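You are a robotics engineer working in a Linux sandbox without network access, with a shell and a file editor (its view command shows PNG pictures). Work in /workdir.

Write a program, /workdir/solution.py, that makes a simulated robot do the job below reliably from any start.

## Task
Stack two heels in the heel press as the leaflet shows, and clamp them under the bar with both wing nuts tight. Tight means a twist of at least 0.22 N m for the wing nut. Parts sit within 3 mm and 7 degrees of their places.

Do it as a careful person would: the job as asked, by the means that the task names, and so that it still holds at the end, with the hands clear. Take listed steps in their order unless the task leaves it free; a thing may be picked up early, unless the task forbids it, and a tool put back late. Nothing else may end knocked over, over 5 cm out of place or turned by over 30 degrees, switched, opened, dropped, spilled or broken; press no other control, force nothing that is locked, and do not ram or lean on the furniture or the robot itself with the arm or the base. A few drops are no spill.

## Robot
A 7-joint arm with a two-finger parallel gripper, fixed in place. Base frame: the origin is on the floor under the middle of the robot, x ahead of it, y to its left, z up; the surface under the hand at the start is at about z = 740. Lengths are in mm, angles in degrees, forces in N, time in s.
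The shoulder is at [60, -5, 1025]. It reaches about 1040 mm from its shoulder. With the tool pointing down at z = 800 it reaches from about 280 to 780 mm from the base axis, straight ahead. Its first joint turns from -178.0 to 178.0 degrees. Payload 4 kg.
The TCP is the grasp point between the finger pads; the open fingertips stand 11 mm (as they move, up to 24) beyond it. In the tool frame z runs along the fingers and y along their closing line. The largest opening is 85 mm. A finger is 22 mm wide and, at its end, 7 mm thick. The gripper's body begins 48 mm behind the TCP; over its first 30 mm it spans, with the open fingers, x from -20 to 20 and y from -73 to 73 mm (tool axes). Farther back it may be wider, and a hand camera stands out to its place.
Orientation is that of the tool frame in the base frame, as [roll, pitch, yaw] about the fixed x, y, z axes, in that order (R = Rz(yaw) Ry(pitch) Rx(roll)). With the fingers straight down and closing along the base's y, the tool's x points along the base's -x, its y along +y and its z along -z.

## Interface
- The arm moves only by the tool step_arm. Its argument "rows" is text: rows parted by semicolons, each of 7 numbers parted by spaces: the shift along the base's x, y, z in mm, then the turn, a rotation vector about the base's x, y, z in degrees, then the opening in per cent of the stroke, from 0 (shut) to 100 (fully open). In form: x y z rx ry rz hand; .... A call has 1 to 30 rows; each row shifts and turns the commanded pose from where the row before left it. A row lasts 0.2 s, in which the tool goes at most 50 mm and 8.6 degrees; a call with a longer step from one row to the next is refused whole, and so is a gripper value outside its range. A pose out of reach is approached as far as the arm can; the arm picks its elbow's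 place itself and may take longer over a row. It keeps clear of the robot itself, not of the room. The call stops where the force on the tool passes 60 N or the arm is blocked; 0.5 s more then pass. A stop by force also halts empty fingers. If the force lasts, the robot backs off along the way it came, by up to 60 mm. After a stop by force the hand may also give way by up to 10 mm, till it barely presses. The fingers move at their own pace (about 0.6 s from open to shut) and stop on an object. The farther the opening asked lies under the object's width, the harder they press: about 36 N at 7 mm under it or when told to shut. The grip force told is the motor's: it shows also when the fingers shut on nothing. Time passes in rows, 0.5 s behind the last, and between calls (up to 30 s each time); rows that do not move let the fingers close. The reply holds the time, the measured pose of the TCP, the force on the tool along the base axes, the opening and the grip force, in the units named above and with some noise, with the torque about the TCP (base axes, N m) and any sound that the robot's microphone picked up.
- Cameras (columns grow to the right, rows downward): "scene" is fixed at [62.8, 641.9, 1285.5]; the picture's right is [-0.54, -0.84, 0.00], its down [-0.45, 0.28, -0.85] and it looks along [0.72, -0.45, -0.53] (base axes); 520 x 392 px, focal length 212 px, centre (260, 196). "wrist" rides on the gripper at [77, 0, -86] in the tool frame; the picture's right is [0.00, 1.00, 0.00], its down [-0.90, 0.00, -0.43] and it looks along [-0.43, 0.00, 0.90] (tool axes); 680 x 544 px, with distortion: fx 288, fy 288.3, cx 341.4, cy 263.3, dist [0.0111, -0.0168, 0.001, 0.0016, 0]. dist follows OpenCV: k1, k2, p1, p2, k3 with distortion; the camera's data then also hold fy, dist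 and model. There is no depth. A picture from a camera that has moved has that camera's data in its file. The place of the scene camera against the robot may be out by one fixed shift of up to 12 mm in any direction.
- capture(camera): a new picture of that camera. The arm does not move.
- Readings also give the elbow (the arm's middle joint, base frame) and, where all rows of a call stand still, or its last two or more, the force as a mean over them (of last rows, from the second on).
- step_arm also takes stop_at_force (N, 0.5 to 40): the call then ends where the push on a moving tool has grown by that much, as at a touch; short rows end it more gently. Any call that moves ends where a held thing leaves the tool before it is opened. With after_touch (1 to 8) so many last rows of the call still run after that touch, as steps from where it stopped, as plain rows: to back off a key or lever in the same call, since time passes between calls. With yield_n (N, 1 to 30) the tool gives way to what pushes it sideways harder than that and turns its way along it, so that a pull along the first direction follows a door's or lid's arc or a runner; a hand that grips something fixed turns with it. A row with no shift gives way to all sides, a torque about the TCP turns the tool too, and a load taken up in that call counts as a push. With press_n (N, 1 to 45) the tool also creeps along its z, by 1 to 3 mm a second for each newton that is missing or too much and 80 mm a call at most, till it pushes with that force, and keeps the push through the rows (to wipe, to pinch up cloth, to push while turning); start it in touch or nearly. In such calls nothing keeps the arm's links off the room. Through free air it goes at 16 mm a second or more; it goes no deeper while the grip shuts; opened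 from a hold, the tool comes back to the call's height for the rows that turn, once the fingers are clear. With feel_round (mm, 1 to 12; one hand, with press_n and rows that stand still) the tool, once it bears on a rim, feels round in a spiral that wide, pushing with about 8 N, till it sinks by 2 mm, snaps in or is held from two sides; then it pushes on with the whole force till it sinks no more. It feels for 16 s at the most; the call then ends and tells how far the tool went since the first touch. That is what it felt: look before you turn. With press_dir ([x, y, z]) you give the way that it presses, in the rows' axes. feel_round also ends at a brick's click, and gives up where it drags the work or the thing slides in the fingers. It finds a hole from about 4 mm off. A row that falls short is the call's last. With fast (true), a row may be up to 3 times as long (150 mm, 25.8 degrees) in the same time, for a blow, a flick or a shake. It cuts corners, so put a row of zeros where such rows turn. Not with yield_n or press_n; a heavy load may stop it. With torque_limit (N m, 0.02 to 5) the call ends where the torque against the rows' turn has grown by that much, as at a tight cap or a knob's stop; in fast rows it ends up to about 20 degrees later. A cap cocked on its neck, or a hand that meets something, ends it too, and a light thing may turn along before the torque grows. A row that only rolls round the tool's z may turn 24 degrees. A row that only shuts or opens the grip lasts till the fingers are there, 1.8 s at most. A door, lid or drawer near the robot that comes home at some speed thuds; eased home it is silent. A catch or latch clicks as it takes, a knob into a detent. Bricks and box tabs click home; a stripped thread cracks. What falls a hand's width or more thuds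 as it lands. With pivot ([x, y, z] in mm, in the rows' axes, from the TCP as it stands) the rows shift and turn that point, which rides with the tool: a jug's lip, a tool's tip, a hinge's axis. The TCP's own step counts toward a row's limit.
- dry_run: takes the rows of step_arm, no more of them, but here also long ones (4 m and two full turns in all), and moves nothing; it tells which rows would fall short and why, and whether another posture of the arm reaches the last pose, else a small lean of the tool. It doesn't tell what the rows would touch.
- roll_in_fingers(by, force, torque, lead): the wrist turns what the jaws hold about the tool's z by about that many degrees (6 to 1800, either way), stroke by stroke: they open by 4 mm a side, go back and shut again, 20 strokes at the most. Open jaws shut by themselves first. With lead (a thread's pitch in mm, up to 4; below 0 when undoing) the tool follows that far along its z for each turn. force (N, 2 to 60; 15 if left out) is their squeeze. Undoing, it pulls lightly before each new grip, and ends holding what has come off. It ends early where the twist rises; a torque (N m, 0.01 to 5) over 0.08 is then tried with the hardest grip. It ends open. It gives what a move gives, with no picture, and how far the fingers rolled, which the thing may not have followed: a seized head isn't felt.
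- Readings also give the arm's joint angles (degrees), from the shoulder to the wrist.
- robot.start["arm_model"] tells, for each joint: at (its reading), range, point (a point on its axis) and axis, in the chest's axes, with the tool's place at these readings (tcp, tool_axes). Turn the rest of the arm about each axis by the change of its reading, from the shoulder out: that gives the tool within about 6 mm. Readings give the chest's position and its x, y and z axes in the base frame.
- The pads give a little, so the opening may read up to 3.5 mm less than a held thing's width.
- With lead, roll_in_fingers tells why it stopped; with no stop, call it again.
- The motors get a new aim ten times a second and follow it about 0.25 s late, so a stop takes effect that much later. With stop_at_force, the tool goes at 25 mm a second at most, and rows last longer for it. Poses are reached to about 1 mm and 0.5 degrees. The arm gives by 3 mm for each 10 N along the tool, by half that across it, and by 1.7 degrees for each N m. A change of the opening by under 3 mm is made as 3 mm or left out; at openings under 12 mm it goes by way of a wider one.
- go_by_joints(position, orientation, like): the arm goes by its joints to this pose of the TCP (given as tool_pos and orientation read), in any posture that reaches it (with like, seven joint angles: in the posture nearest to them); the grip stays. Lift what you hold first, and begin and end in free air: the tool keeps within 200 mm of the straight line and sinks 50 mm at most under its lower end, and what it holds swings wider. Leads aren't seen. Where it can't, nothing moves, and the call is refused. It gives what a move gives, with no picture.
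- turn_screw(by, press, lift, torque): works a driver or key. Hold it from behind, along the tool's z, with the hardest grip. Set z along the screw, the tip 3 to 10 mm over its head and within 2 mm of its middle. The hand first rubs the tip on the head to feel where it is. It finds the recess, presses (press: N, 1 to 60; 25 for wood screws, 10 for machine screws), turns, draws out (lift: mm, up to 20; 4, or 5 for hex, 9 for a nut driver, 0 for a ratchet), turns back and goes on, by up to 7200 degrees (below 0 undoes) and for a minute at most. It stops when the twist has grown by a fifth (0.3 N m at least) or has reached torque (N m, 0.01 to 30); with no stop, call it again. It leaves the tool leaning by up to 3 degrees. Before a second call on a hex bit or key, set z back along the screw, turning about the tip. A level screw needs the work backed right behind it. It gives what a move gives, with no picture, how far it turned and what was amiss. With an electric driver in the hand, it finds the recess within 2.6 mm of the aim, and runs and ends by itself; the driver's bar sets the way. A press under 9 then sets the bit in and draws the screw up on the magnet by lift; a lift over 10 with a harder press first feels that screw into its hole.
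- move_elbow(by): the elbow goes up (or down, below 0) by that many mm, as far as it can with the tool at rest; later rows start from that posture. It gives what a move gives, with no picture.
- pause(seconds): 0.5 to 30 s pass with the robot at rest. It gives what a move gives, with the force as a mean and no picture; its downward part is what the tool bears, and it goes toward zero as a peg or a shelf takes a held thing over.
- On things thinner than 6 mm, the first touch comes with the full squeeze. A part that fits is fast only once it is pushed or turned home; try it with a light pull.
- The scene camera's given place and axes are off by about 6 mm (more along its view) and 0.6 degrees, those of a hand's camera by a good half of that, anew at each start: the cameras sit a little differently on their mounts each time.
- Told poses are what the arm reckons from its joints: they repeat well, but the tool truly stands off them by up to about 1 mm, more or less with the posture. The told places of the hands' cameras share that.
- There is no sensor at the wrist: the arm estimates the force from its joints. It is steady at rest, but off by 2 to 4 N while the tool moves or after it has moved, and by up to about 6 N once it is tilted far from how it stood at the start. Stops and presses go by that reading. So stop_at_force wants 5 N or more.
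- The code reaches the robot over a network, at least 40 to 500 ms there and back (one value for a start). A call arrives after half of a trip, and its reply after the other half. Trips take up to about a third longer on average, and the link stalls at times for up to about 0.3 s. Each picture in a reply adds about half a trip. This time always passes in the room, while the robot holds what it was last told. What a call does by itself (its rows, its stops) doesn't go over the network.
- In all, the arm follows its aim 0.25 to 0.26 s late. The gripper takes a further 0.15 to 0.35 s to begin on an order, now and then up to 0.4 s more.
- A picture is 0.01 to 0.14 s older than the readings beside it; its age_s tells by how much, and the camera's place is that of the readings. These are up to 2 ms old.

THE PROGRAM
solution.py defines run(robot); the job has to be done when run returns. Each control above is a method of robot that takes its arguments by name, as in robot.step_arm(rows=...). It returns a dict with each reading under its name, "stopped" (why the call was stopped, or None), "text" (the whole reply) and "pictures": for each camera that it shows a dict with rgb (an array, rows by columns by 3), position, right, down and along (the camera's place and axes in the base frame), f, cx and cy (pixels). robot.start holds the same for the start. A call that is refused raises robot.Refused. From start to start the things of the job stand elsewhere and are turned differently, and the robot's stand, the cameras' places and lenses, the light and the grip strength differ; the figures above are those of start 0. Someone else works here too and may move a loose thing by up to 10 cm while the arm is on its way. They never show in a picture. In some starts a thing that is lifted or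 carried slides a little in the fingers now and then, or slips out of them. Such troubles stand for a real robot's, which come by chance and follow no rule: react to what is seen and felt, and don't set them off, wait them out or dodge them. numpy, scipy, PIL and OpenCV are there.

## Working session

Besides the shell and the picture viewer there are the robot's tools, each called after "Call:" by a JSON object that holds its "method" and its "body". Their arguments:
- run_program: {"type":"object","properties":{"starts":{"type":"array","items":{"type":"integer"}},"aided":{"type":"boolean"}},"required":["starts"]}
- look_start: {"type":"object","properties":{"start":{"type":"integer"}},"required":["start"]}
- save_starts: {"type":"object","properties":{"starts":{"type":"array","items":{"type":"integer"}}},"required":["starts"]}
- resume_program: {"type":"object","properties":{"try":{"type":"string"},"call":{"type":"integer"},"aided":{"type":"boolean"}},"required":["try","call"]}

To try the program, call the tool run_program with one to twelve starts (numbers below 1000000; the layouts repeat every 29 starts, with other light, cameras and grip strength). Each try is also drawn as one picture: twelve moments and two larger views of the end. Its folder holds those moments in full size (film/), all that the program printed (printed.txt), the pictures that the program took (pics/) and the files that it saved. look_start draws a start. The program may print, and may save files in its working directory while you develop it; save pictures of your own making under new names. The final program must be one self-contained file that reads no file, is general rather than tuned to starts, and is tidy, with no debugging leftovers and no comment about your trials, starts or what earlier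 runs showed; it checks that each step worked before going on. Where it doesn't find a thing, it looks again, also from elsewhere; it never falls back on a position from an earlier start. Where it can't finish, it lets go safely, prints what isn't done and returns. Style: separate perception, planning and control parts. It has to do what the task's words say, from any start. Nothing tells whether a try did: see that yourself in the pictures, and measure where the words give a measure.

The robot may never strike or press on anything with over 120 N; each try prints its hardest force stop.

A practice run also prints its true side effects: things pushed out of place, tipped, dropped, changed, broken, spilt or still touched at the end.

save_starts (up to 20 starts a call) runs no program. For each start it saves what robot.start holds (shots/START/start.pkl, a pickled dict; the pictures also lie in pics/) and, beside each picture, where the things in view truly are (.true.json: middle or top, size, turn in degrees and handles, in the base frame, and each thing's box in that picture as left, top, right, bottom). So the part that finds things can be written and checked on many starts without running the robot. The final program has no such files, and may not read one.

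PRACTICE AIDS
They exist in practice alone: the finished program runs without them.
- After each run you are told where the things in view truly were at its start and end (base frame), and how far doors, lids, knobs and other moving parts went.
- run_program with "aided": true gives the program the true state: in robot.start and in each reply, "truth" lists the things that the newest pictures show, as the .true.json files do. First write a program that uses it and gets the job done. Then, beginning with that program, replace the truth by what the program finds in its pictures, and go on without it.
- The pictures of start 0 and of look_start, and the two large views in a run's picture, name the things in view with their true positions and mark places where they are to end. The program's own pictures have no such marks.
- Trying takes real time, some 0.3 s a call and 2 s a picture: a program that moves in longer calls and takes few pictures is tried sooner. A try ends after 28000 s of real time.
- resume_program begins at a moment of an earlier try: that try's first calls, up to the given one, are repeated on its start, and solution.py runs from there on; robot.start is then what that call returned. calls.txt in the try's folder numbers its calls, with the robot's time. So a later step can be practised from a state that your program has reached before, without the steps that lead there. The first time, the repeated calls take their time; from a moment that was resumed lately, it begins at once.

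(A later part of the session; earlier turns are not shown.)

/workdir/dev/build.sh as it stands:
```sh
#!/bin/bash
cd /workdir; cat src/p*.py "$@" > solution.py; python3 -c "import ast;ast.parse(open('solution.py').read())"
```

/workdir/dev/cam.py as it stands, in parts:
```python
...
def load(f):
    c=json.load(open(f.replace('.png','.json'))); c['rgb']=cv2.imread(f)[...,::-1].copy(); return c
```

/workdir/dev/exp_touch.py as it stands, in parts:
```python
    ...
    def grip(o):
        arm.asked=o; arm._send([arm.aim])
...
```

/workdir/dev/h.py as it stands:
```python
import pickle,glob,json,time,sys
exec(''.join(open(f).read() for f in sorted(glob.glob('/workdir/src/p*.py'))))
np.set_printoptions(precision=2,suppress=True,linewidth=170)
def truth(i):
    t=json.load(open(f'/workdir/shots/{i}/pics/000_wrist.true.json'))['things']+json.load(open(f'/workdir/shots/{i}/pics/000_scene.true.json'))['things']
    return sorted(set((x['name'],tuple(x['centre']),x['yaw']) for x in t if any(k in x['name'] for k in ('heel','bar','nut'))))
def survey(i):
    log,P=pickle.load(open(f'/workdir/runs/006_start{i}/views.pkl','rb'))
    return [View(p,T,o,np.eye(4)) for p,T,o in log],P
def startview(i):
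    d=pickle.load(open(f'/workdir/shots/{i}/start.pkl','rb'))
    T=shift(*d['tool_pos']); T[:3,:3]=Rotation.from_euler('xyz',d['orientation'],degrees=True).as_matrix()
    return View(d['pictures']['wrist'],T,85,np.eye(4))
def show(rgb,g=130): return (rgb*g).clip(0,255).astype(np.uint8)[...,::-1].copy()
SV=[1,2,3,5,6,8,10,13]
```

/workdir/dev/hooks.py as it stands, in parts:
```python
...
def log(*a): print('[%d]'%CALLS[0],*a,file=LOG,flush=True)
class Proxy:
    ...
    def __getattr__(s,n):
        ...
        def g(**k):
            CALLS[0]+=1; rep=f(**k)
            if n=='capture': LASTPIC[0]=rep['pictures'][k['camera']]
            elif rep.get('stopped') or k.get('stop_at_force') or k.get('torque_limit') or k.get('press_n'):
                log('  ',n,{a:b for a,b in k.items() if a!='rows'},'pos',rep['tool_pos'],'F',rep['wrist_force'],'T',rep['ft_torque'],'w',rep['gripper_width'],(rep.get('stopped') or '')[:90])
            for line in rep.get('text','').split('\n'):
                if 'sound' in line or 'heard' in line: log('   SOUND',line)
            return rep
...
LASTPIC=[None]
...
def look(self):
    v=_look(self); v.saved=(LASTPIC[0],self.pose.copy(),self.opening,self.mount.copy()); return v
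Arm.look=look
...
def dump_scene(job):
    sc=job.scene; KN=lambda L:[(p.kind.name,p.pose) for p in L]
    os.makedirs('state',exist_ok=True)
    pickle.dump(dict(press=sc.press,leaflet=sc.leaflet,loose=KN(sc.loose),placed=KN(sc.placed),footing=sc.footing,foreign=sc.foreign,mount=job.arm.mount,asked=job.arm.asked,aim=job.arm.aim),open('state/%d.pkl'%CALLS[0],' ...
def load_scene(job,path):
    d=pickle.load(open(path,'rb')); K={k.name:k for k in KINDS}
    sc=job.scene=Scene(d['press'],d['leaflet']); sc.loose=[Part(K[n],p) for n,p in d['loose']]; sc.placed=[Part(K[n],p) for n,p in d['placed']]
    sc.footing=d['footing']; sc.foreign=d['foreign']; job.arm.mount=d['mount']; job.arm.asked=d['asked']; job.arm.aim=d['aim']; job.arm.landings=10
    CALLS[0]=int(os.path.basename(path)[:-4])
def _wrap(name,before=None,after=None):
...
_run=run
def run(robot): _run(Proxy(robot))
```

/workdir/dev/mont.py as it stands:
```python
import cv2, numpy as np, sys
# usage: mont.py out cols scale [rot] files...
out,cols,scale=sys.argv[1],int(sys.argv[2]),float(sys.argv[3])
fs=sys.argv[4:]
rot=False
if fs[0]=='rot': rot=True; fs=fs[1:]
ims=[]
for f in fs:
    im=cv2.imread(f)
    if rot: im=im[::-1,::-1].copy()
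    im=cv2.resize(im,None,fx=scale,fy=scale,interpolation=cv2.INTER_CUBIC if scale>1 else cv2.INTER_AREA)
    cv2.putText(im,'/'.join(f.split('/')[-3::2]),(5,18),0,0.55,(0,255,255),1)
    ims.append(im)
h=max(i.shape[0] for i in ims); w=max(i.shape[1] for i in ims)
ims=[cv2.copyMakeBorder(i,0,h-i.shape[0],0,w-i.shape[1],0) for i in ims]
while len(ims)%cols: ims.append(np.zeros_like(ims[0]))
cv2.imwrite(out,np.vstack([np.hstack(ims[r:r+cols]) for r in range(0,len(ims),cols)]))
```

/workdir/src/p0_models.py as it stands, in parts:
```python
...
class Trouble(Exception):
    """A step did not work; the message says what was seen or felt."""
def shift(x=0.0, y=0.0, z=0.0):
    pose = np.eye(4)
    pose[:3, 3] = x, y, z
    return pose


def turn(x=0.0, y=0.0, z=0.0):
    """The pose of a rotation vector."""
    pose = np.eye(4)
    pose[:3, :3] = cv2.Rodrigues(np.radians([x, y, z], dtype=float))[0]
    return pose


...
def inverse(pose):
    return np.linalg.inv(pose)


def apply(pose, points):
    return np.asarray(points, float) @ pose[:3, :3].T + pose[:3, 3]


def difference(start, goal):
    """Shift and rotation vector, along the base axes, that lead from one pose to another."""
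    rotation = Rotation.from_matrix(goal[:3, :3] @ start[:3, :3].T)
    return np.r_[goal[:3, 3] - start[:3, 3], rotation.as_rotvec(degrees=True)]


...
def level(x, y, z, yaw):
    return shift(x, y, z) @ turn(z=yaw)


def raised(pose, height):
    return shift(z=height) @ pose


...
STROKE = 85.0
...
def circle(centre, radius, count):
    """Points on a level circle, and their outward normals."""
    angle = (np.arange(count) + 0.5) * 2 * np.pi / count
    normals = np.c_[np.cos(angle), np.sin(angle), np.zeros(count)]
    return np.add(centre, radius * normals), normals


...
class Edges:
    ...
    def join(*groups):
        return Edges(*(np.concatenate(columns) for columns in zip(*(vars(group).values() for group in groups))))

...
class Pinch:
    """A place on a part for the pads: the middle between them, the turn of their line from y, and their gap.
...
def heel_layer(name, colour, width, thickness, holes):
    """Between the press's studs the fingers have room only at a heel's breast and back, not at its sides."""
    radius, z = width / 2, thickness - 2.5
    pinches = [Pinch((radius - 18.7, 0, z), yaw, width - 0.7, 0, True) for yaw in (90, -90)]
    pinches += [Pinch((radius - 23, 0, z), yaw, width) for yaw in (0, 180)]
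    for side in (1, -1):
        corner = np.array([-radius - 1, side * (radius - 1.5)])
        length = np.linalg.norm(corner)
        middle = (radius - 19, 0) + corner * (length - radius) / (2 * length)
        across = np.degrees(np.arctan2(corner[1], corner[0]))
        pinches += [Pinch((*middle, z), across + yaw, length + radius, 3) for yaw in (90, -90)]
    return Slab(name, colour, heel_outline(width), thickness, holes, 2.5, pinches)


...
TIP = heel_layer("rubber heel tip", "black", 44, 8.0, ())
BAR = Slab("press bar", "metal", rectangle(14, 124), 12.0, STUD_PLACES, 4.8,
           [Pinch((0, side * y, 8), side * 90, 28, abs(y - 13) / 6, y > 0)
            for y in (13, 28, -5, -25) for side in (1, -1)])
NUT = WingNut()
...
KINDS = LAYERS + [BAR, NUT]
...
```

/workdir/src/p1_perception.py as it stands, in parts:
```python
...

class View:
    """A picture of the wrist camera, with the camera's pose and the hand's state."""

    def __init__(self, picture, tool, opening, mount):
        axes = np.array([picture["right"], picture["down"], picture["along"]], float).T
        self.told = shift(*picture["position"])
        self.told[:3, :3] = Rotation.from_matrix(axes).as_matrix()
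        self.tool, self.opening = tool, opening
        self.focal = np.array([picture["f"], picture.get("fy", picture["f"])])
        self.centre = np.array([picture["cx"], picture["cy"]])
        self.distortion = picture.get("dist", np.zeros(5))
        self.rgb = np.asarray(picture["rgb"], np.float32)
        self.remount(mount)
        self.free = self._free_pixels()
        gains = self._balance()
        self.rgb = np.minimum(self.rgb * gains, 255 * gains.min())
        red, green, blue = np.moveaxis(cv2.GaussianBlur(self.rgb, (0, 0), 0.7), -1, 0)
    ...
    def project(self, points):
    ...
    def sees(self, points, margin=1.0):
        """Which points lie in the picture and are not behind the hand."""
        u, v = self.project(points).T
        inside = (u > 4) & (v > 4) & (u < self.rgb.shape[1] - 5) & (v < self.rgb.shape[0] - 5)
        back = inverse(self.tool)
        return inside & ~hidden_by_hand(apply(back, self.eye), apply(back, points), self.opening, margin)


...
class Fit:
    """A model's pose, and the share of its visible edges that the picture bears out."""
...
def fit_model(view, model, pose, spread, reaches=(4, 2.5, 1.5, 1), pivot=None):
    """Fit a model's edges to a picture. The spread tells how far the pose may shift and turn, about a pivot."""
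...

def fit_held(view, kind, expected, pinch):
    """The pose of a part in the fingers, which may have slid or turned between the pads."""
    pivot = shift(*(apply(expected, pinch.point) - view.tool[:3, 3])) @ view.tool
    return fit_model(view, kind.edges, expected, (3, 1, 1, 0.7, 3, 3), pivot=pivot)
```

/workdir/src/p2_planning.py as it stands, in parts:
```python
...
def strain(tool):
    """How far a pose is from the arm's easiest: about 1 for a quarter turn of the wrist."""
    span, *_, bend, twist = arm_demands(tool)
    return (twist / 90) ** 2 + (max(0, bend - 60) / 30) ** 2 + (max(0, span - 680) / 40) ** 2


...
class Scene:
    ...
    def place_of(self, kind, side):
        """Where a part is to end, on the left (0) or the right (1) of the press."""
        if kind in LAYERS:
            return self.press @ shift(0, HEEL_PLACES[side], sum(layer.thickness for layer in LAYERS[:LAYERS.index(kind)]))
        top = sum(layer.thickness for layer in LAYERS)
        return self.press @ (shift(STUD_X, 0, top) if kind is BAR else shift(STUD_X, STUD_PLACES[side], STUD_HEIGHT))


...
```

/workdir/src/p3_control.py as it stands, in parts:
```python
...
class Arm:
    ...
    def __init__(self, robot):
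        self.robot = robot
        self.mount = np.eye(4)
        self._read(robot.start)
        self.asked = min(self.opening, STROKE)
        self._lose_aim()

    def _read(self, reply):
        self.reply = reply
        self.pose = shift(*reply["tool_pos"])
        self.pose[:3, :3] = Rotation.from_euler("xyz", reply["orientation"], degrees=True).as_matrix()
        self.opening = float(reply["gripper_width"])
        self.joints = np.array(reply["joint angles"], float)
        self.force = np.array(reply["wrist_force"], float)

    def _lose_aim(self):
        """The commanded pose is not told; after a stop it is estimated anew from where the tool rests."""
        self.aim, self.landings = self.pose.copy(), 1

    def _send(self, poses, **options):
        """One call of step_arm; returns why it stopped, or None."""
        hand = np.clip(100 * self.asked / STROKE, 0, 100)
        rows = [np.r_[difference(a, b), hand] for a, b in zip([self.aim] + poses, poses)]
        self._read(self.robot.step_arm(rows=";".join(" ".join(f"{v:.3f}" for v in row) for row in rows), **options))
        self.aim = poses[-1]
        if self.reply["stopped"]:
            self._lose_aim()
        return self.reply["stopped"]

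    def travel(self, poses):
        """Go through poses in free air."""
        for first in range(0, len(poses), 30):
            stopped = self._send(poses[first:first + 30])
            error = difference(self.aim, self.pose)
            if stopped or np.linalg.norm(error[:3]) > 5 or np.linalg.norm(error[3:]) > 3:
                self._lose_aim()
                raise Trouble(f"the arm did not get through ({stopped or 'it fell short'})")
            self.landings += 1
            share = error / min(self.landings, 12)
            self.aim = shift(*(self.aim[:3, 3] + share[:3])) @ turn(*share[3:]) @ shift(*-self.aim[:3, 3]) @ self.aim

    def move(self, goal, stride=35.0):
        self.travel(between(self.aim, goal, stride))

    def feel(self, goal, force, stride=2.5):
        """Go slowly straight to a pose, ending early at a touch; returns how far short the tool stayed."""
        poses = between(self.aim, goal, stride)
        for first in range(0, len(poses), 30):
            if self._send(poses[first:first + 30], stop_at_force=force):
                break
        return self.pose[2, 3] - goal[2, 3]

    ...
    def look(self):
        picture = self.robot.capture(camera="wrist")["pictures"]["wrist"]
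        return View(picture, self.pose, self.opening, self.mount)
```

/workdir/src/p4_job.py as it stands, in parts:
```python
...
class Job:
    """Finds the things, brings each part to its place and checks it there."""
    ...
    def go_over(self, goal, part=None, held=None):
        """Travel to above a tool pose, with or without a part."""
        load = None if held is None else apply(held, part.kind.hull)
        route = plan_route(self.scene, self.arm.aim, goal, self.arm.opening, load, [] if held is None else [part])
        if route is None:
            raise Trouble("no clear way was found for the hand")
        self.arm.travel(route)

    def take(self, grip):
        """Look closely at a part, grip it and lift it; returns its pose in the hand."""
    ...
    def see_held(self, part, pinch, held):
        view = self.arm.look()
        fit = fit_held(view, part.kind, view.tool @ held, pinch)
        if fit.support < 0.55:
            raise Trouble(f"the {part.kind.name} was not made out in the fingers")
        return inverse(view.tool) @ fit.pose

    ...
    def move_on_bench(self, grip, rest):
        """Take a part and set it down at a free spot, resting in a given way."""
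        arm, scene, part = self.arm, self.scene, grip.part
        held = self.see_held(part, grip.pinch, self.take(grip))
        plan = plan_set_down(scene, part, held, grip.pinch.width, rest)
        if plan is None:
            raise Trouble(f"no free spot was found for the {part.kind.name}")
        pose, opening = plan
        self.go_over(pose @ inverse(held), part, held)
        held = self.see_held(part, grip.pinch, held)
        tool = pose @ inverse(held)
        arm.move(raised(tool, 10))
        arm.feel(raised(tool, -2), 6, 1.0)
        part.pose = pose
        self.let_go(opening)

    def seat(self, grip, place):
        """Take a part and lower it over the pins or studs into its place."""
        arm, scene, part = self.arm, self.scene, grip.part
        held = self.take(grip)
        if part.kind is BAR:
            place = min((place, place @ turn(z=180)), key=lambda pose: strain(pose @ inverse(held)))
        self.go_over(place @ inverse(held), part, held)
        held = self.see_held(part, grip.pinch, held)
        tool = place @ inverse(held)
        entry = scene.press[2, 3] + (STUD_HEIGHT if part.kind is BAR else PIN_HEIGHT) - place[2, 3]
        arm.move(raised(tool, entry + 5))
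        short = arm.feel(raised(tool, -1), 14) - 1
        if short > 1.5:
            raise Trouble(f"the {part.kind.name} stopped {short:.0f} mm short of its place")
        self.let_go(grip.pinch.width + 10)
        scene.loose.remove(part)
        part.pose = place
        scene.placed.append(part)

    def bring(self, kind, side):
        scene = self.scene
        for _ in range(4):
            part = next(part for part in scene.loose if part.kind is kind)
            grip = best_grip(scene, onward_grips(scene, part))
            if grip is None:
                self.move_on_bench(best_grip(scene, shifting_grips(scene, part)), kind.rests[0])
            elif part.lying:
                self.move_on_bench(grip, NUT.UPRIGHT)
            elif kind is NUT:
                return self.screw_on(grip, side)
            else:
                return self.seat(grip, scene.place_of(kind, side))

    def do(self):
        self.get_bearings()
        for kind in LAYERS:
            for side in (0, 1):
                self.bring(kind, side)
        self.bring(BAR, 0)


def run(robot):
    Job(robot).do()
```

```bash
cd /workdir/runs/008_start0; cut -c1-230 log.txt | sed "s/step_arm {'stop_at_force': /feel /; s/the force on the tool changed by as much as was asked.*/touch/" ; python3 ../../dev/mont.py /tmp/m.png 6 0.65 ov/*.png
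```

```text
[21] parts [('large', [728.0, 49.0]), ('press', [519.0, -20.0]), ('rubber', [508.0, 301.0]), ('small', [612.0, -194.0]), ('large', [474.0, -362.0]), ('rubber', [437.0, -268.0]), ('small', [729.0, 194.0]), ('largest', [679.0, -324.
[21] === bring largest heel lift 0 clock 36.3 real 47 joints [-15.  42. -26.  80.  19.  62. 121.]
[21] take largest heel lift [ 678.68 -323.93  745.14] tilt 0 pinch -90 57.3 open 71.3
[25] rest largest heel lift sup 1.00 seen 1.00 moved [ 0.56  0.05 -0.34 -0.24 -0.01  0.84]
[28]    feel 8} pos [679.6, -323.2, 762.6] F [1.1, -0.3, 0.1] T [0.03, 0.12, -0.01] w 71.2 
[32] held largest heel lift sup 0.88 seen 0.96 moved [ 0.16  0.02 -0.09  0.21  0.26 -0.03] w 59.1
[34]    feel 14} pos [635.7, 47.4, 779.6] F [0.2, 0.4, 4.2] T [-0.17, -0.01, 0.19] w 59.1 
[37] === bring largest heel lift 1 clock 86.9 real 79 joints [ 17.  46.  25.  73. -21.  64. -80.]
[37] take largest heel lift [753.85 288.75 744.91] tilt 15 pinch 0 58 open 72.0
[40] rest largest heel lift sup 1.00 seen 1.00 moved [-0.06  0.23 -0.13  0.02 -0.03 -0.03]
[43]    feel 8} pos [747.9, 287.8, 764.1] F [2.5, -0.7, -0.1] T [0.23, 0.39, 0.12] w 72.0 
[46] held largest heel lift sup 0.79 seen 0.84 moved [ 0.04 -0.35 -0.02 -0.25  1.61 -0.64] w 58.0
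[48] held largest heel lift sup 0.80 seen 0.84 moved [-0.15  0.03  0.23 -0.09 -0.57  0.07] w 58.0
[50]    feel 6} pos [623.2, 275.5, 764.6] F [0.4, -0.5, 2.1] T [0.02, 0.08, 0.08] w 58.0 
[53] take largest heel lift [627.07 279.79 745.27] tilt 0 pinch -90 57.3 open 71.3
[56] rest largest heel lift sup 1.00 seen 1.00 moved [-0.68  0.68 -0.57 -0.12 -0.27 -0.28]
[59]    feel 8} pos [626.6, 281.2, 762.7] F [1.8, 0.6, 1.3] T [-0.09, 0.41, 0.1] w 72.8 
[63] held largest heel lift sup 0.92 seen 0.96 moved [ 0.05  0.11 -0.36  0.09 -0.16  0.02] w 59.1
[65]    feel 14} pos [636.7, -46.3, 778.4] F [1.5, -0.2, 2.0] T [-0.06, 0.48, 0.03] w 59.1 
[68] === bring large heel lift 0 clock 139.7 real 120 joints [  9.  47.  27.  73. -21.  65. -71.]
[68] take large heel lift [728.2   49.21 745.27] tilt 0 pinch -90 53.3 open 67.3
[70] rest large heel lift sup 1.00 seen 1.00 moved [ 0.5  -0.24 -0.15 -0.07 -0.11 -0.01]
[73]    feel 8} pos [729.4, 50.0, 762.7] F [0.0, -1.1, 0.4] T [0.22, 0.07, 0.18] w 68.0 
[77] held large heel lift sup 0.94 seen 0.94 moved [ 0.35 -1.09  0.24  0.09  0.33  0.08] w 55.2
[79]    feel 14} pos [634.8, 46.8, 787.6] F [1.2, -0.4, 4.1] T [-0.14, 0.54, 0.05] w 55.2 
[82] === bring large heel lift 1 clock 160.6 real 137 joints [ 18.  47.  27.  74. -22.  65. -79.]
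[82] take large heel lift [ 473.72 -362.39  745.24] tilt 0 pinch 90 53.3 open 67.3
[85] rest large heel lift sup 1.00 seen 1.00 moved [ 0.85 -0.88 -0.26 -0.17  0.   -0.  ]
[88]    feel 8} pos [474.7, -362.3, 762.2] F [0.3, 0.8, 1.3] T [-0.09, 0.08, 0.17] w 67.2 
[92] held large heel lift sup 0.89 seen 0.94 moved [-0.37 -0.16  0.13 -0.07 -0.01  0.17] w 54.9
[94]    feel 14} pos [634.9, -47.0, 787.1] F [1.6, 1.2, 1.2] T [-0.18, 0.25, 0.15] w 54.9 
[97] === bring medium heel lift 0 clock 189.4 real 160 joints [-14.  47. -19.  72.  15.  64.  84.]
[97] take medium heel lift [690.37 430.74 745.02] tilt 15 pinch 180 50 open 64.0
[100] rest medium heel lift sup 1.00 seen 1.00 moved [-0.03 -0.12 -0.27 -0.01 -0.05  0.14]
[103]    feel 8} pos [692.8, 429.8, 765.7] F [1.9, -1.0, 0.9] T [0.02, 0.26, 0.08] w 64.0 
[106] held medium heel lift sup 0.69 seen 0.83 moved [-0.28  0.69 -0.62  0.03  0.75 -0.26] w 50.1
[108] held medium heel lift sup 0.69 seen 0.83 moved [-0.02 -0.23  0.46  0.07 -0.33 -0.27] w 50.1
[110]    feel 6} pos [629.7, 281.7, 765.8] F [2.0, 0.6, 2.7] T [0.17, 0.21, 0.17] w 50.1 
[113] take medium heel lift [627.07 279.79 745.27] tilt 0 pinch 90 49.3 open 63.3
[116] rest medium heel lift sup 1.00 seen 1.00 moved [ 1.08  0.4  -0.5  -0.1  -0.16  0.07]
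[119]    feel 8} pos [627.3, 279.2, 763.7] F [2.3, 0.5, 0.9] T [-0.01, 0.44, 0.19] w 64.4 
[123] held medium heel lift sup 0.84 seen 0.95 moved [-0.52  0.81  0.59 -0.46 -0.79  0.2 ] w 50.8
[125]    feel 14} pos [631.7, 44.7, 798.2] F [1.3, 0.0, 0.4] T [-0.12, 0.32, 0.18] w 50.8 
[128] === bring medium heel lift 1 clock 241.6 real 202 joints [ -5.  46. -17.  72.  13.  63.  77.]
[128] take medium heel lift [428.24  88.68 745.13] tilt 0 pinch 90 49.3 open 63.3
[131] rest medium heel lift sup 1.00 seen 1.00 moved [ 0.28 -1.3  -0.48 -0.15 -0.06  0.59]
[134]    feel 8} pos [428.0, 85.9, 764.6] F [1.8, -1.0, 1.0] T [0.2, 0.18, 0.21] w 64.0 
[138] held medium heel lift sup 0.91 seen 0.94 moved [-0.7   1.11  0.61 -0.11 -0.52  0.11] w 50.8
[140]    feel 14} pos [631.5, -45.6, 798.8] F [0.6, -0.9, 0.5] T [0.27, 0.05, 0.13] w 50.8 
[143] === bring small heel lift 0 clock 270.1 real 225 joints [-14.  46. -17.  73.  13.  62.  86.]
[143] take small heel lift [ 611.68 -194.24  745.2 ] tilt 0 pinch 90 45.3 open 59.3
[145] rest small heel lift sup 1.00 seen 1.00 moved [ 0.57 -0.61 -0.15  0.02 -0.04 -0.04]
[148]    feel 8} pos [612.7, -197.1, 765.1] F [1.1, 0.3, -0.6] T [-0.2, 0.05, 0.06] w 60.1 
[152] held small heel lift sup 0.97 seen 0.95 moved [-0.76  2.34  0.84  0.05 -0.26  0.8 ] w 46.8
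[154]    feel 14} pos [629.7, 45.8, 808.5] F [2.8, 0.2, -0.2] T [-0.06, 0.43, 0.09] w 46.8 
[157] === bring small heel lift 1 clock 292.1 real 244 joints [ -4.  46. -17.  74.  13.  62.  77.]
[157] take small heel lift [729.15 193.74 745.15] tilt 0 pinch 90 45.3 open 59.3
[160] rest small heel lift sup 1.00 seen 1.00 moved [ 0.87 -0.1  -0.17  0.04  0.03 -0.58]
[163]    feel 8} pos [730.7, 193.2, 764.9] F [-0.5, 0.8, 0.0] T [-0.19, -0.05, 0.13] w 59.5 
[167] held small heel lift sup 0.94 seen 0.92 moved [-0.37  0.86  0.74  0.03 -0.44 -0.07] w 46.4
[169]    feel 14} pos [629.9, -46.6, 808.1] F [-0.1, -1.1, 0.3] T [0.18, 0.09, 0.05] w 46.4 
[172] === bring rubber heel tip 0 clock 313.6 real 261 joints [-14.  46. -17.  74.  14.  62.  86.]
[172] take rubber heel tip [508.1  300.66 744.79] tilt 0 pinch 90 43.3 open 57.3
[175] rest rubber heel tip sup 1.00 seen 1.00 moved [ 0.43 -0.46 -0.31 -0.02 -0.05  0.16]
[178]    feel 8} pos [507.9, 299.3, 764.7] F [1.8, 0.1, 0.7] T [-0.09, 0.3, 0.21] w 55.6 
[182] held rubber heel tip sup 0.95 seen 0.84 moved [-2.33  1.48  3.94  0.26 -2.48  0.36] w 42.8
[184]    feel 14} pos [628.6, 47.8, 822.3] F [1.0, -1.3, 3.3] T [0.12, 0.27, 0.15] w 42.8 
[187] === bring rubber heel tip 1 clock 338.1 real 283 joints [ -6.  46. -18.  74.  12.  61.  78.]
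[187] take rubber heel tip [ 437.27 -267.86  744.75] tilt 0 pinch 90 43.3 open 57.3
[190] rest rubber heel tip sup 1.00 seen 1.00 moved [ 0.39 -0.34 -0.32  0.05 -0.02  0.12]
[193]    feel 8} pos [438.9, -268.3, 764.3] F [0.3, 0.0, 0.6] T [-0.09, 0.04, 0.1] w 58.0 
[197] held rubber heel tip sup 0.93 seen 0.71 moved [-1.73  0.6   1.29  0.46 -0.    0.58] w 42.8
[199]    feel 14} pos [629.4, -44.1, 819.7] F [1.0, 1.7, 1.9] T [-0.29, 0.03, 0.14] w 42.8 
[202] === bring press bar 0 clock 360.9 real 302 joints [-13.  46. -16.  74.  13.  62.  86.]
[202] take press bar [518.63 -20.11 745.74] tilt 0 pinch -90 28 open 42.0
[205] rest press bar sup 0.99 seen 1.00 moved [ 0.57 -0.91 -0.49  0.61 -0.02 -0.11]
[208]    feel 8} pos [519.3, -34.7, 766.0] F [0.6, 1.6, 0.8] T [-0.24, 0.24, 0.01] w 41.6 
[212] held press bar sup 0.87 seen 0.51 moved [ 0.32  0.1   1.25  0.8   1.17 -0.01] w 27.9
[214]    feel 14} pos [630.9, -14.6, 829.4] F [-1.8, -1.5, 2.1] T [0.36, -0.12, -0.07] w 27.9 
```

View /tmp/m.png

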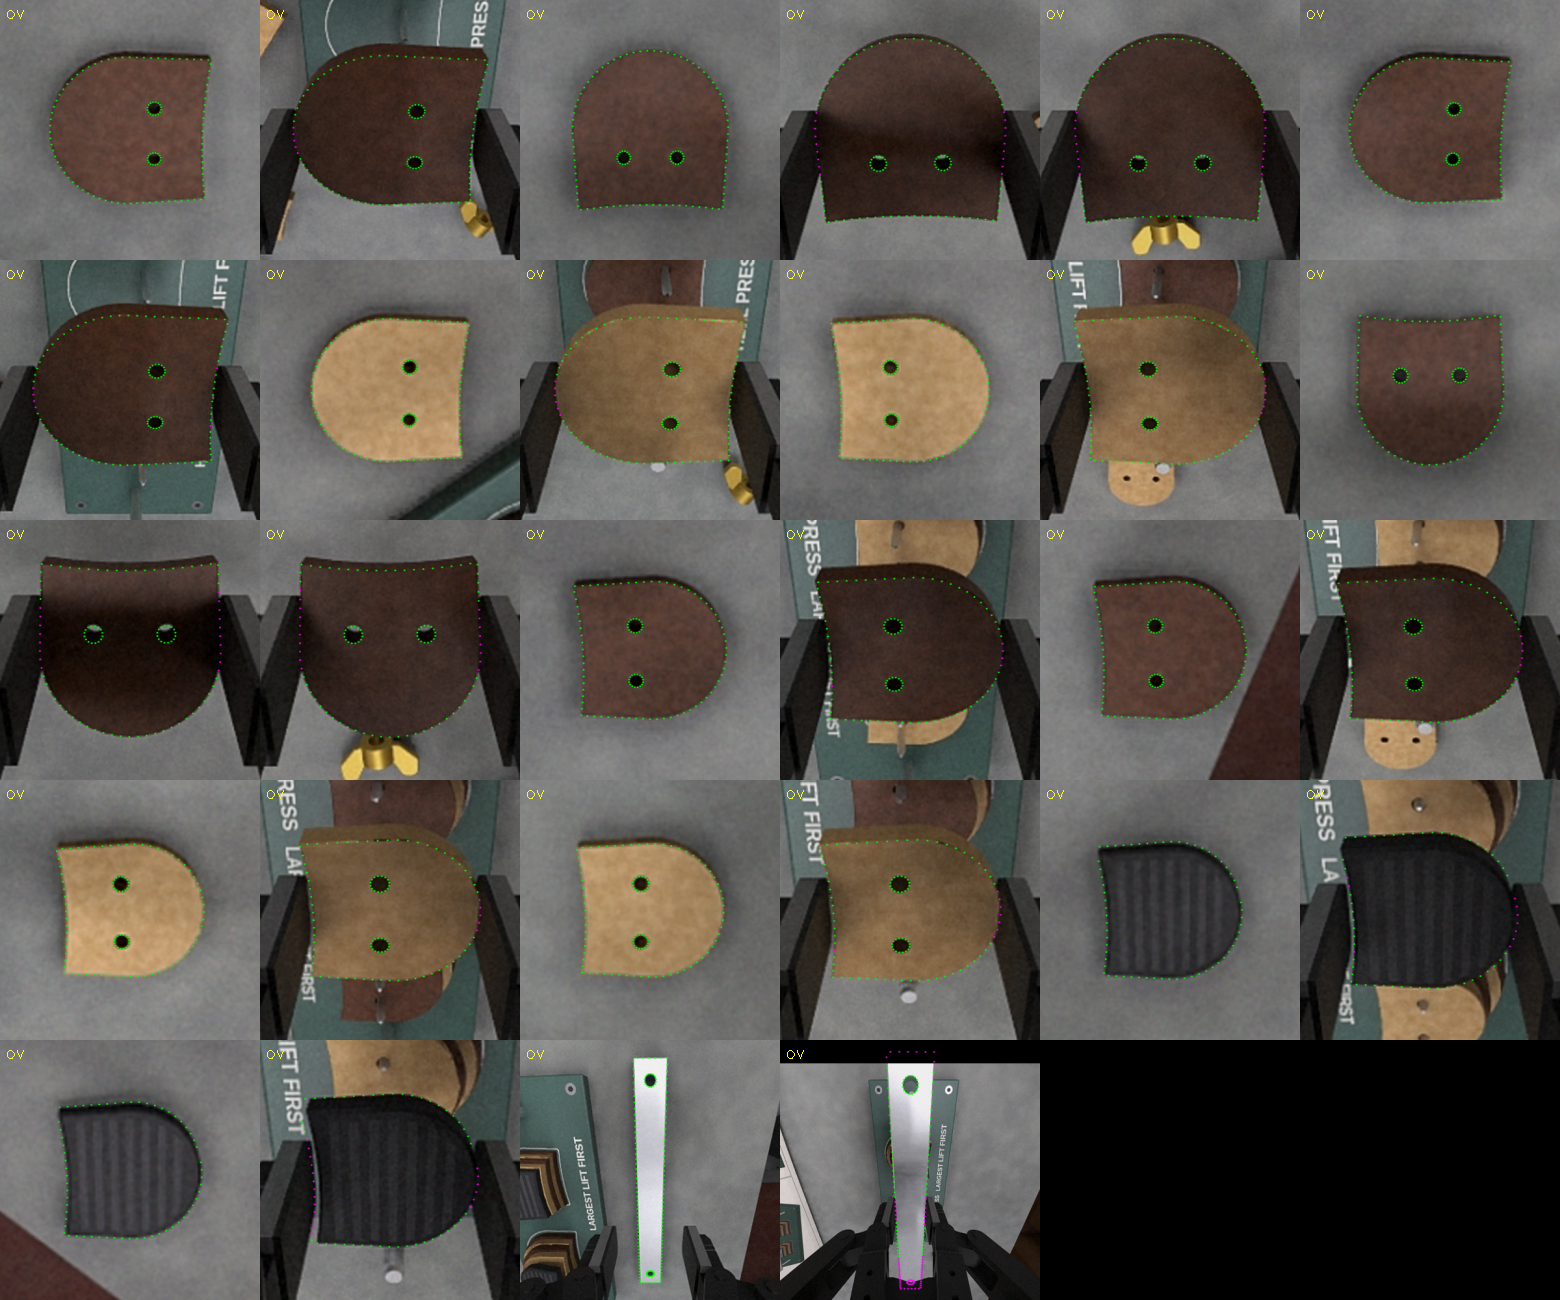

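```bash
cd /workdir; cat >> dev/h.py <<'E'
KN={k.name:k for k in KINDS}
def loadfit(f):
    d=pickle.load(open(f,'rb')); d['v']=View(*d['view']); d['k']=KN[d['kind']]; return d
def crop(view,model,poses,size=500,half=None,gain=130,gamma=1.0):
    e=model(apply(inverse(poses[0]),view.eye)); px=view.project(apply(poses[0],e.points))
    c=(px.min(0)+px.max(0))/2; h=half or max(30,(px.max(0)-px.min(0)).max()/2+15); k=size/2/h
    M=np.array([[k,0,size/2-k*c[0]],[0,k,size/2-k*c[1]]])
    im=cv2.warpAffine(((view.rgb.clip(0)**gamma)*gain).clip(0,255).astype(np.uint8)[...,::-1].copy(),M,(size,size),flags=cv2.INTER_CUBIC)
    for pose,col in zip(poses,((0,255,0),(0,0,255),(255,255,0))):
        e=model(apply(inverse(pose),view.eye)); P=apply(pose,e.points)
        for q,v in zip(view.project(P),view.sees(P)):
            if v: cv2.circle(im,tuple(np.round((k*(q-c)+size/2)*16).astype(int)),14,col,-1,cv2.LINE_AA,4)
    return im
def sheetof(ims,cols,out='/tmp/m.png'):
    ims=list(ims)
    while len(ims)%cols: ims.append(np.zeros_like(ims[0]))
    cv2.imwrite(out,np.vstack([np.hstack(ims[r:r+cols]) for r in range(0,len(ims),cols)]))
E
cat > /tmp/a.py <<'E'
exec(open('/workdir/dev/h.py').read())
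ims=[]
for f in ('175_rest','182_held','197_held'):
    d=loadfit(f'runs/008_start0/fits/{f}.pkl'); ims.append(crop(d['v'],d['k'].edges,[d['pose'],d['expected']],520,gain=220,gamma=0.6))
    print(difference(d['v'].tool,d['v'].told@inverse(np.eye(4)))[:3], (inverse(d['v'].tool)@d['v'].told)[:3,3])
sheetof(ims,3)
for f in sorted(glob.glob('runs/008_start0/fits/*')):
    d=loadfit(f); print((inverse(d['v'].tool)@d['v'].told)[:3,3],end=' ')
E
python3 /tmp/a.py
```

```text
[ 63.8 -42.   86. ] [ 76.38   0.09 -86.  ]
[ 0.7 77.1 86.3] [ 76.95  -0.12 -86.43]
[ 0.9 76.6 86.5] [ 76.76  -0.24 -86.37]
[ 76.72   0.2  -86.44] [ 77.     0.31 -86.21] [ 76.44  -0.03 -86.44] [ 76.54  -0.35 -86.31] [ 76.75  -0.3  -86.17] [ 76.56   0.18 -86.03] [ 76.75   0.6  -86.3 ] [ 76.6  -0.  -86.3] [ 76.95   0.17 -86.14] [ 76.71  -0.09 -86.27] [ 76.7   -0.2  -85.97] [ 76.56  -0.23 -86.35] [ 76.5    0.23 -87.08] [ 76.54  -0.23 -86.58] [ 76.89  -0.09 -86.07] [ 76.99  -0.85 -86.35] [ 76.44   0.3  -86.14] [ 76.9   -0.1  -86.11] [ 76.45   0.02 -86.57] [ 76.7   -0.03 -86.27] [ 76.82  -0.16 -86.37] [ 77.    -0.21 -86.17] [ 76.38   0.09 -86.  ] [ 76.95  -0.12 -86.43] [ 76.75  -0.44 -85.8 ] [ 76.76  -0.24 -86.37] [ 76.72   0.08 -86.1 ] [ 76.66   0.48 -86.37] 
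```

View /tmp/m.png

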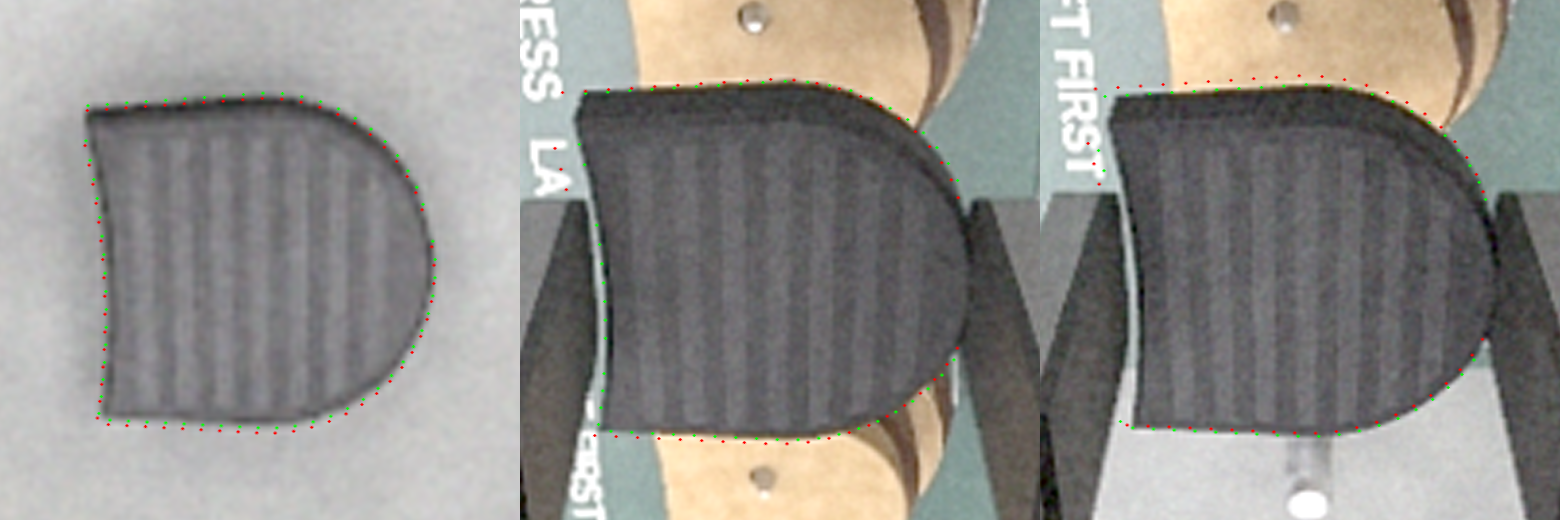

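```bash
cd /workdir
python3 - <<'E'
p='/workdir/src/p0_models.py'; s=open(p).read()
s=s.replace("Pinch((radius - 18.7, 0, z), yaw, width - 0.7, 0, True)","Pinch((radius - 19.5, 0, z), yaw, width + 1, 0, True)")
open(p,'w').write(s)

p='/workdir/src/p1_perception.py'; s=open(p).read()
s=s.replace('''class View:
    """A picture of the wrist camera, with the camera's pose and the hand's state."""

    def __init__(self, picture, tool, opening, mount):
        axes = np.array([picture["right"], picture["down"], picture["along"]], float).T
        self.told = shift(*picture["position"])
        self.told[:3, :3] = Rotation.from_matrix(axes).as_matrix()
        self.tool, self.opening = tool, opening
''','''def told_camera(picture):
    pose = shift(*picture["position"])
    pose[:3, :3] = Rotation.from_matrix(np.array([picture["right"], picture["down"], picture["along"]]).T).as_matrix()
    return pose


class View:
    """A picture of the wrist camera, with the camera's pose and the hand's state."""

    def __init__(self, picture, tool, opening, mount):
        self.told, self.tool, self.opening = told_camera(picture), tool, opening
''')
a=s.index("def fit_held(")
s=s[:a]+'''def fit_held(view, kind, expected, pinch):
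    """The pose of a part in the fingers, which may have slid or turned between the pads; rubber is squashed."""
    pivot = shift(*(apply(expected, pinch.point) - view.tool[:3, 3])) @ view.tool
    jaws = level(*pinch.point, pinch.yaw)
    squash = jaws @ np.diag([1, min(1, view.opening / pinch.width) if kind is TIP else 1, 1, 1]) @ inverse(jaws)
    fit = fit_model(view, kind.edges, expected @ squash, (2, 0.7, 0.3, 0.4, 1.5, 2), pivot=pivot)
    return Fit(fit.pose @ inverse(squash), fit.support, fit.seen)
'''
open(p,'w').write(s)

p='/workdir/src/p3_control.py'; s=open(p).read()
s=s.replace('''        self.asked = min(self.opening, STROKE)
''','''        self.asked = min(self.opening, STROKE)
''')
s=s.replace('''        self._read(robot.start)
''','''        self._read(robot.start)
        self.tool_from_camera = inverse(told_camera(robot.start["pictures"]["wrist"])) @ self.pose
''')
s=s.replace("return View(picture, self.pose, self.opening, self.mount)","return View(picture, told_camera(picture) @ self.tool_from_camera, self.opening, self.mount)")
a=s.index("    def travel(self"); b=s.index("    def move(self")
s=s[:a]+'''    def travel(self, poses):
        """Go through poses in free air and come to rest."""
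        poses = poses + poses[-1:] * 2
        for first in range(0, len(poses), 30):
            stopped = self._send(poses[first:first + 30])
            error = difference(self.aim, self.pose)
            if stopped or np.linalg.norm(error[:3]) > 6 or np.linalg.norm(error[3:]) > 3:
                self._lose_aim()
                raise Trouble(f"the arm did not get through ({stopped or 'it fell short'})")
        self.landings += 1
        share = error / min(self.landings, 12)
        self.aim = shift(*(self.aim[:3, 3] + share[:3])) @ turn(*share[3:]) @ shift(*-self.aim[:3, 3]) @ self.aim

'''+s[b:]
s=s.replace('''        self.aim = poses[-1]
        if self.reply["stopped"]:
            self._lose_aim()
''','''        self.aim = poses[-1]
        if self.reply["stopped"]:
            self._lose_aim()
''')
open(p,'w').write(s)

p='/workdir/src/p4_job.py'; s=open(p).read()
s=s.replace("short = arm.feel(raised(tool, -1), 14) - 1\n        if short > 1.5:","short = arm.feel(raised(tool, -6), 10, 2.0) - 6\n        if short > 2.3:")
s=s.replace("arm.feel(raised(tool, -2), 6, 1.0)","arm.feel(raised(tool, -4), 6, 1.0)")
s=s.replace("        self.bring(BAR, 0)\n","        self.bring(BAR, 0)\n        for side in (0, 1):\n            self.bring(NUT, side)\n")
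s=s.replace("    def bring(self","""    def screw_on(self, grip, side):
        arm, scene, part = self.arm, self.scene, grip.part
        held = self.take(grip)
        place = scene.place_of(NUT, side)
        place = min((place @ turn(z=yaw) for yaw in range(0, 360, 30)), key=lambda pose: strain(pose @ inverse(held)))
        self.go_over(place @ inverse(held), part, held)
        held = self.see_held(part, grip.pinch, held)
        raise SystemExit

    def bring(self""")
open(p,'w').write(s)
p='/workdir/dev/hooks.py'; s=open(p).read()
s=s.replace("v.saved=(LASTPIC[0],self.pose.copy(),","v.saved=(LASTPIC[0],v.tool.copy(),")
s=s.replace("rep['gripper_width'],(rep.get('stopped') or '')[:90])","rep['gripper_width'],(rep.get('stopped') or '').replace('the force on the tool changed by as much as was asked','touch').split('; the commanded')[0][:120])").replace("log('  ',n,{a:b for a,b in k.items() if a!='rows'}","log('  ',' '.join('%s=%s'%(a[:6],b) for a,b in k.items() if a!='rows')")
s=s.replace("mount=job.arm.mount,","mount=job.arm.mount,tfc=job.arm.tool_from_camera,")
s=s.replace("def run(robot): _run(Proxy(robot))",'''_wrap('take',None,lambda j,r,g:(dump_scene(j),pickle.dump(r,open('state/%d_held.pkl'%CALLS[0],'wb'))))
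_wrap('see_held',None,lambda j,r,*a:(dump_scene(j),pickle.dump(r,open('state/%d_held.pkl'%CALLS[0],'wb'))))
def resumed(robot,path):
    robot=Proxy(robot); st=dict(robot.start); st['pictures']=pickle.load(open('/workdir/shots/0/start.pkl','rb'))['pictures']; robot.start=st
    job=Job(robot); load_scene(job,path); job.arm.tool_from_camera=pickle.load(open(path,'rb'))['tfc']; return job
def run(robot):
    try: _run(Proxy(robot))
    except SystemExit: pass''')
open(p,'w').write(s)
E
cat > /tmp/a.py <<'E'
exec(open('/workdir/dev/h.py').read())
for f in sorted(glob.glob('runs/008_start0/fits/*held*')):
    d=loadfit(f); v=d['v']; pin=Pinch(**d['pinch']); 
    if pin.fits_press and d['k'] is not BAR: pin=d['k'].pinches[0]
    r=fit_held(v,d['k'],d['expected'],pin); T=inverse(v.tool)
    print(d['kind'],round(r.support,2),difference(T@d['expected']@shift(*pin.point),T@r.pose@shift(*pin.point)))
E
python3 /tmp/a.py; dev/build.sh dev/hooks.py
```

```text
largest heel lift 0.88 [ 0.16  0.02 -0.08  0.14  0.23 -0.02]
largest heel lift 0.8 [ 0.02 -0.34  0.02 -0.14  1.53 -0.53]
largest heel lift 0.79 [-0.09  0.03  0.14 -0.04 -0.42  0.11]
largest heel lift 0.91 [-0.05  0.12 -0.24  0.11 -0.26  0.03]
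large heel lift 0.94 [ 0.41 -1.1   0.17  0.06  0.38  0.07]
large heel lift 0.89 [-0.32 -0.15  0.07 -0.05  0.04  0.17]
medium heel lift 0.69 [-0.49  0.68 -0.34 -0.02  0.41 -0.29]
medium heel lift 0.7 [ 0.11 -0.23  0.3   0.04 -0.17 -0.29]
medium heel lift 0.85 [-0.28  0.84  0.3  -0.27 -0.53  0.26]
medium heel lift 0.89 [-0.46  1.14  0.31 -0.04 -0.27  0.12]
small heel lift 0.95 [-0.46  2.36  0.45  0.01  0.03  0.85]
small heel lift 0.95 [-0.07  0.88  0.34  0.05 -0.15 -0.03]
rubber heel tip 0.9 [-0.19  1.25  0.23  0.19  1.52  1.05]
rubber heel tip 1.0 [-1.11  1.2   0.22  0.44  1.05  1.05]
press bar 0.82 [0.29 0.05 0.41 0.24 0.63 0.06]
```

Call:
{"method": "run_program", "body": {"starts": [0]}}

```text
start 0: the program ran to its end; ended at 514 s after 258 calls; force stops 0; side effects: hl nut1 is still touched; picture: runs/009_start0/film.png
truly, at the start (base frame, mm): largest heel lift middle [755.0, 289.0, 744.0], turned -75.0 degrees; large heel lift middle [475.0, -363.0, 744.0], turned 86.0 degrees; medium heel lift middle [691.0, 431.0, 744.0], turned 84.0 degrees; small heel lift middle [613.0, -195.0, 744.0], turned 178.0 degrees; rubber heel tip middle [509.0, 300.0, 744.0], turned 147.0 degrees; largest heel lift middle [680.0, -324.0, 744.0], turned -94.0 degrees; large heel lift middle [729.0, 49.0, 744.0], turned -38.0 degrees; medium heel lift middle [429.0, 87.0, 744.0], turned 110.0 degrees; small heel lift middle [730.0, 194.0, 744.0], turned -107.0 degrees; rubber heel tip middle [438.0, -269.0, 744.0], turned -138.0 degrees; press bar middle [519.0, -21.0, 746.0], turned -91.0 degrees; wing nut middle [564.0, 197.0, 748.0], turned -27.0 degrees; wing nut middle [512.0, -236.0, 748.0], turned 14.0 degrees
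truly, at the end (base frame, mm): largest heel lift middle [637.0, -46.0, 760.0], turned -90.0 degrees; large heel lift middle [634.0, -46.0, 769.0], turned -90.0 degrees; medium heel lift middle [633.0, 46.0, 778.0], turned -90.0 degrees; small heel lift middle [631.0, 46.0, 787.0], turned -90.0 degrees; rubber heel tip middle [630.0, 47.0, 796.0], turned -89.0 degrees; largest heel lift middle [636.0, 46.0, 760.0], turned -90.0 degrees; large heel lift middle [634.0, 46.0, 769.0], turned -90.0 degrees; medium heel lift middle [633.0, -46.0, 778.0], turned -90.0 degrees; small heel lift middle [630.0, -46.0, 787.0], turned -90.0 degrees; rubber heel tip middle [629.0, -46.0, 796.0], turned -89.0 degrees; press bar middle [630.0, 1.0, 806.0], turned -90.0 degrees; wing nut middle [564.0, 197.0, 748.0], turned -27.0 degrees; wing nut middle [630.0, 107.0, 846.0], turned -88.0 degrees; heel leaflet middle [917.0, -10.0, 873.0], turned -90.0 degrees
```

```bash
cd /workdir/runs/009_start0; grep -E "stop_a=10|held" log.txt | head -24 | cut -c1-150; sed -n '/bring press bar/,$p' log.txt | cut -c1-200; ls state | tail -5; python3 ../../dev/mont.py /tmp/m.png 4 1 $(ls ov/*.png | tail -8)
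```

```text
[32] held largest heel lift sup 0.87 seen 0.95 moved [ 0.48  1.39 -0.11  0.48  0.06  0.33] w 58.8
[34]    stop_a=10 pos [636.0, 48.1, 775.5] F [1.7, -1.5, -0.3] T [0.21, 0.31, 0.1] w 58.8 stopped in row 26: touch
[46] held largest heel lift sup 0.82 seen 0.84 moved [ 0.36  0.42 -0.06 -0.1   1.45 -0.05] w 58.0
[48] held largest heel lift sup 0.80 seen 0.85 moved [0.01 0.05 0.07 0.02 0.08 0.13] w 58.0
[63] held largest heel lift sup 0.91 seen 0.95 moved [ 0.59  0.63  0.03 -0.05  0.1  -0.07] w 59.1
[65]    stop_a=10 pos [636.8, -45.5, 776.7] F [-2.3, -0.1, 8.0] T [0.07, -0.03, 0.08] w 59.1 
[77] held large heel lift sup 0.95 seen 0.94 moved [ 0.13  0.32 -0.04 -0.3  -0.09 -0.02] w 54.9
[79]    stop_a=10 pos [634.4, 46.2, 786.8] F [-2.2, 0.6, 8.7] T [-0.16, 0.18, 0.17] w 55.2 
[92] held large heel lift sup 0.89 seen 0.94 moved [-0.5   0.93  0.36 -0.21  0.23  0.48] w 54.9
[94]    stop_a=10 pos [633.6, -45.3, 788.0] F [4.1, -1.0, 5.5] T [-0.06, 0.52, 0.1] w 54.9 
[106] held medium heel lift sup 0.66 seen 0.82 moved [ 0.35 -0.75  0.52 -0.01  0.93 -0.04] w 50.1
[108] held medium heel lift sup 0.75 seen 0.82 moved [-0.09 -0.03  0.11 -0.09  0.01 -0.26] w 50.1
[123] held medium heel lift sup 0.85 seen 0.93 moved [-0.08  0.29  0.63 -0.18 -0.33  0.12] w 50.8
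[125]    stop_a=10 pos [632.7, 45.5, 798.3] F [1.0, 0.0, 4.3] T [-0.11, 0.44, 0.1] w 50.8 
[138] held medium heel lift sup 0.88 seen 0.94 moved [-0.56  0.59  0.16  0.09 -0.5   0.28] w 50.8
[140]    stop_a=10 pos [632.8, -44.9, 797.9] F [-0.4, -0.7, 6.1] T [0.17, 0.4, 0.17] w 50.8 
[152] held small heel lift sup 0.97 seen 0.93 moved [ 0.33  0.17  0.4  -0.    0.08  0.04] w 46.8
[154]    stop_a=10 pos [630.6, 46.4, 807.2] F [-0.7, -0.2, 7.7] T [-0.13, 0.42, 0.1] w 46.8 
[167] held small heel lift sup 0.93 seen 0.93 moved [-0.15  0.88  0.52  0.15 -0.03  0.06] w 46.4
[169]    stop_a=10 pos [630.1, -45.2, 806.9] F [-1.2, 0.8, 7.3] T [-0.11, 0.24, -0.02] w 46.4 
[182] held rubber heel tip sup 0.96 seen 0.90 moved [ 0.21 -0.86  0.15  0.31  1.64  0.71] w 42.8
[184]    stop_a=10 pos [628.9, 47.5, 816.5] F [-1.5, -0.4, 8.7] T [0.05, 0.34, 0.21] w 42.8 
[197] held rubber heel tip sup 0.98 seen 0.90 moved [-0.1   0.3   0.37  0.44  1.62  0.57] w 42.8
[199]    stop_a=10 pos [629.0, -43.7, 816.7] F [0.6, 0.9, 0.1] T [-0.19, 0.08, 0.11] w 42.8 stopped in row 8: touch
[202] === bring press bar 0 clock 406.5 real 338 joints [-14.  46. -20.  74.  18.  62.  82.]
[202] take press bar [518.53 -20.76 745.67] tilt 0 pinch -90 28 open 42.0
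[205] rest press bar sup 0.98 seen 1.00 moved [ 0.61 -0.31 -0.82  0.42 -0.01 -0.12]
[208]    stop_a=8 pos [519.2, -34.2, 765.6] F [1.3, 1.4, 1.0] T [-0.34, 0.06, 0.02] w 42.0 
[212] held press bar sup 0.86 seen 0.52 moved [ 0.69 -0.36  0.58  0.21 -0.39  0.11] w 27.9
[214]    stop_a=10 pos [630.0, -12.5, 824.9] F [1.0, 0.9, -0.6] T [-0.08, 0.08, 0.1] w 27.9 stopped in row 16: touch
[217] === bring wing nut 0 clock 434.6 real 371 joints [ 12.  46.  25.  74. -19.  64. -75.]
[217] take wing nut [ 511.45 -234.22  748.33] tilt 0 pinch 0 42.0 open 56.0
[220] rest wing nut sup 0.88 seen 1.00 moved [ 0.09 -0.77 -0.25 -6.28  9.52  2.83]
[223]    stop_a=8 pos [512.6, -239.3, 763.5] F [1.2, -0.1, 0.7] T [-0.05, 0.05, 0.17] w 56.4 
[226] held wing nut sup 0.84 seen 0.84 moved [-0.46 -0.1   0.44  0.35  2.79 -1.48] w 41.6
[228] held wing nut sup 0.92 seen 0.84 moved [-0.33  0.04  0.4   0.32  0.18  0.28] w 41.6
[230]    stop_a=6 pos [525.9, -234.5, 764.3] F [1.6, 0.2, 1.4] T [-0.03, 0.41, 0.23] w 41.6 stopped in row 14: touch
[233] take wing nut [ 526.35 -240.11  748.38] tilt 60.0 pinch 180 42.0 open 56.0
[236] rest wing nut sup 0.86 seen 1.00 moved [ 0.76  0.99 -0.27 -0.22 20.78 -4.82]
[239]    stop_a=8 pos [526.9, -222.8, 762.6] F [2.5, -2.2, 0.3] T [0.22, 0.02, -0.1] w 56.4 
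[242] held wing nut sup 0.75 seen 0.90 moved [ 0.38  0.63  0.42  0.42 -0.8  -2.8 ] w 40.8
[244] held wing nut sup 0.79 seen 0.90 moved [-0.44  0.44 -0.04  0.61  2.15  0.45] w 40.8
[246]    stop_a=6 pos [529.5, -255.6, 766.5] F [0.0, -0.3, 3.4] T [0.16, 0.39, 0.23] w 40.8 
[249] take wing nut [ 526.35 -240.11  750.88] tilt 0 pinch 180 42.0 open 56.0
[251] rest wing nut sup 0.83 seen 1.00 moved [-0.14 -0.68 -0.19  2.96 -3.74 -6.47]
[254]    stop_a=8 pos [525.5, -240.8, 768.7] F [0.5, 0.7, -0.7] T [-0.22, 0.11, 0.12] w 56.0 
[258] held wing nut sup 0.77 seen 0.91 moved [ 0.08  1.31  0.68 -0.48  0.06  2.13] w 41.6
90.pkl
90_held.pkl
92.pkl
92_held.pkl
97.pkl
```

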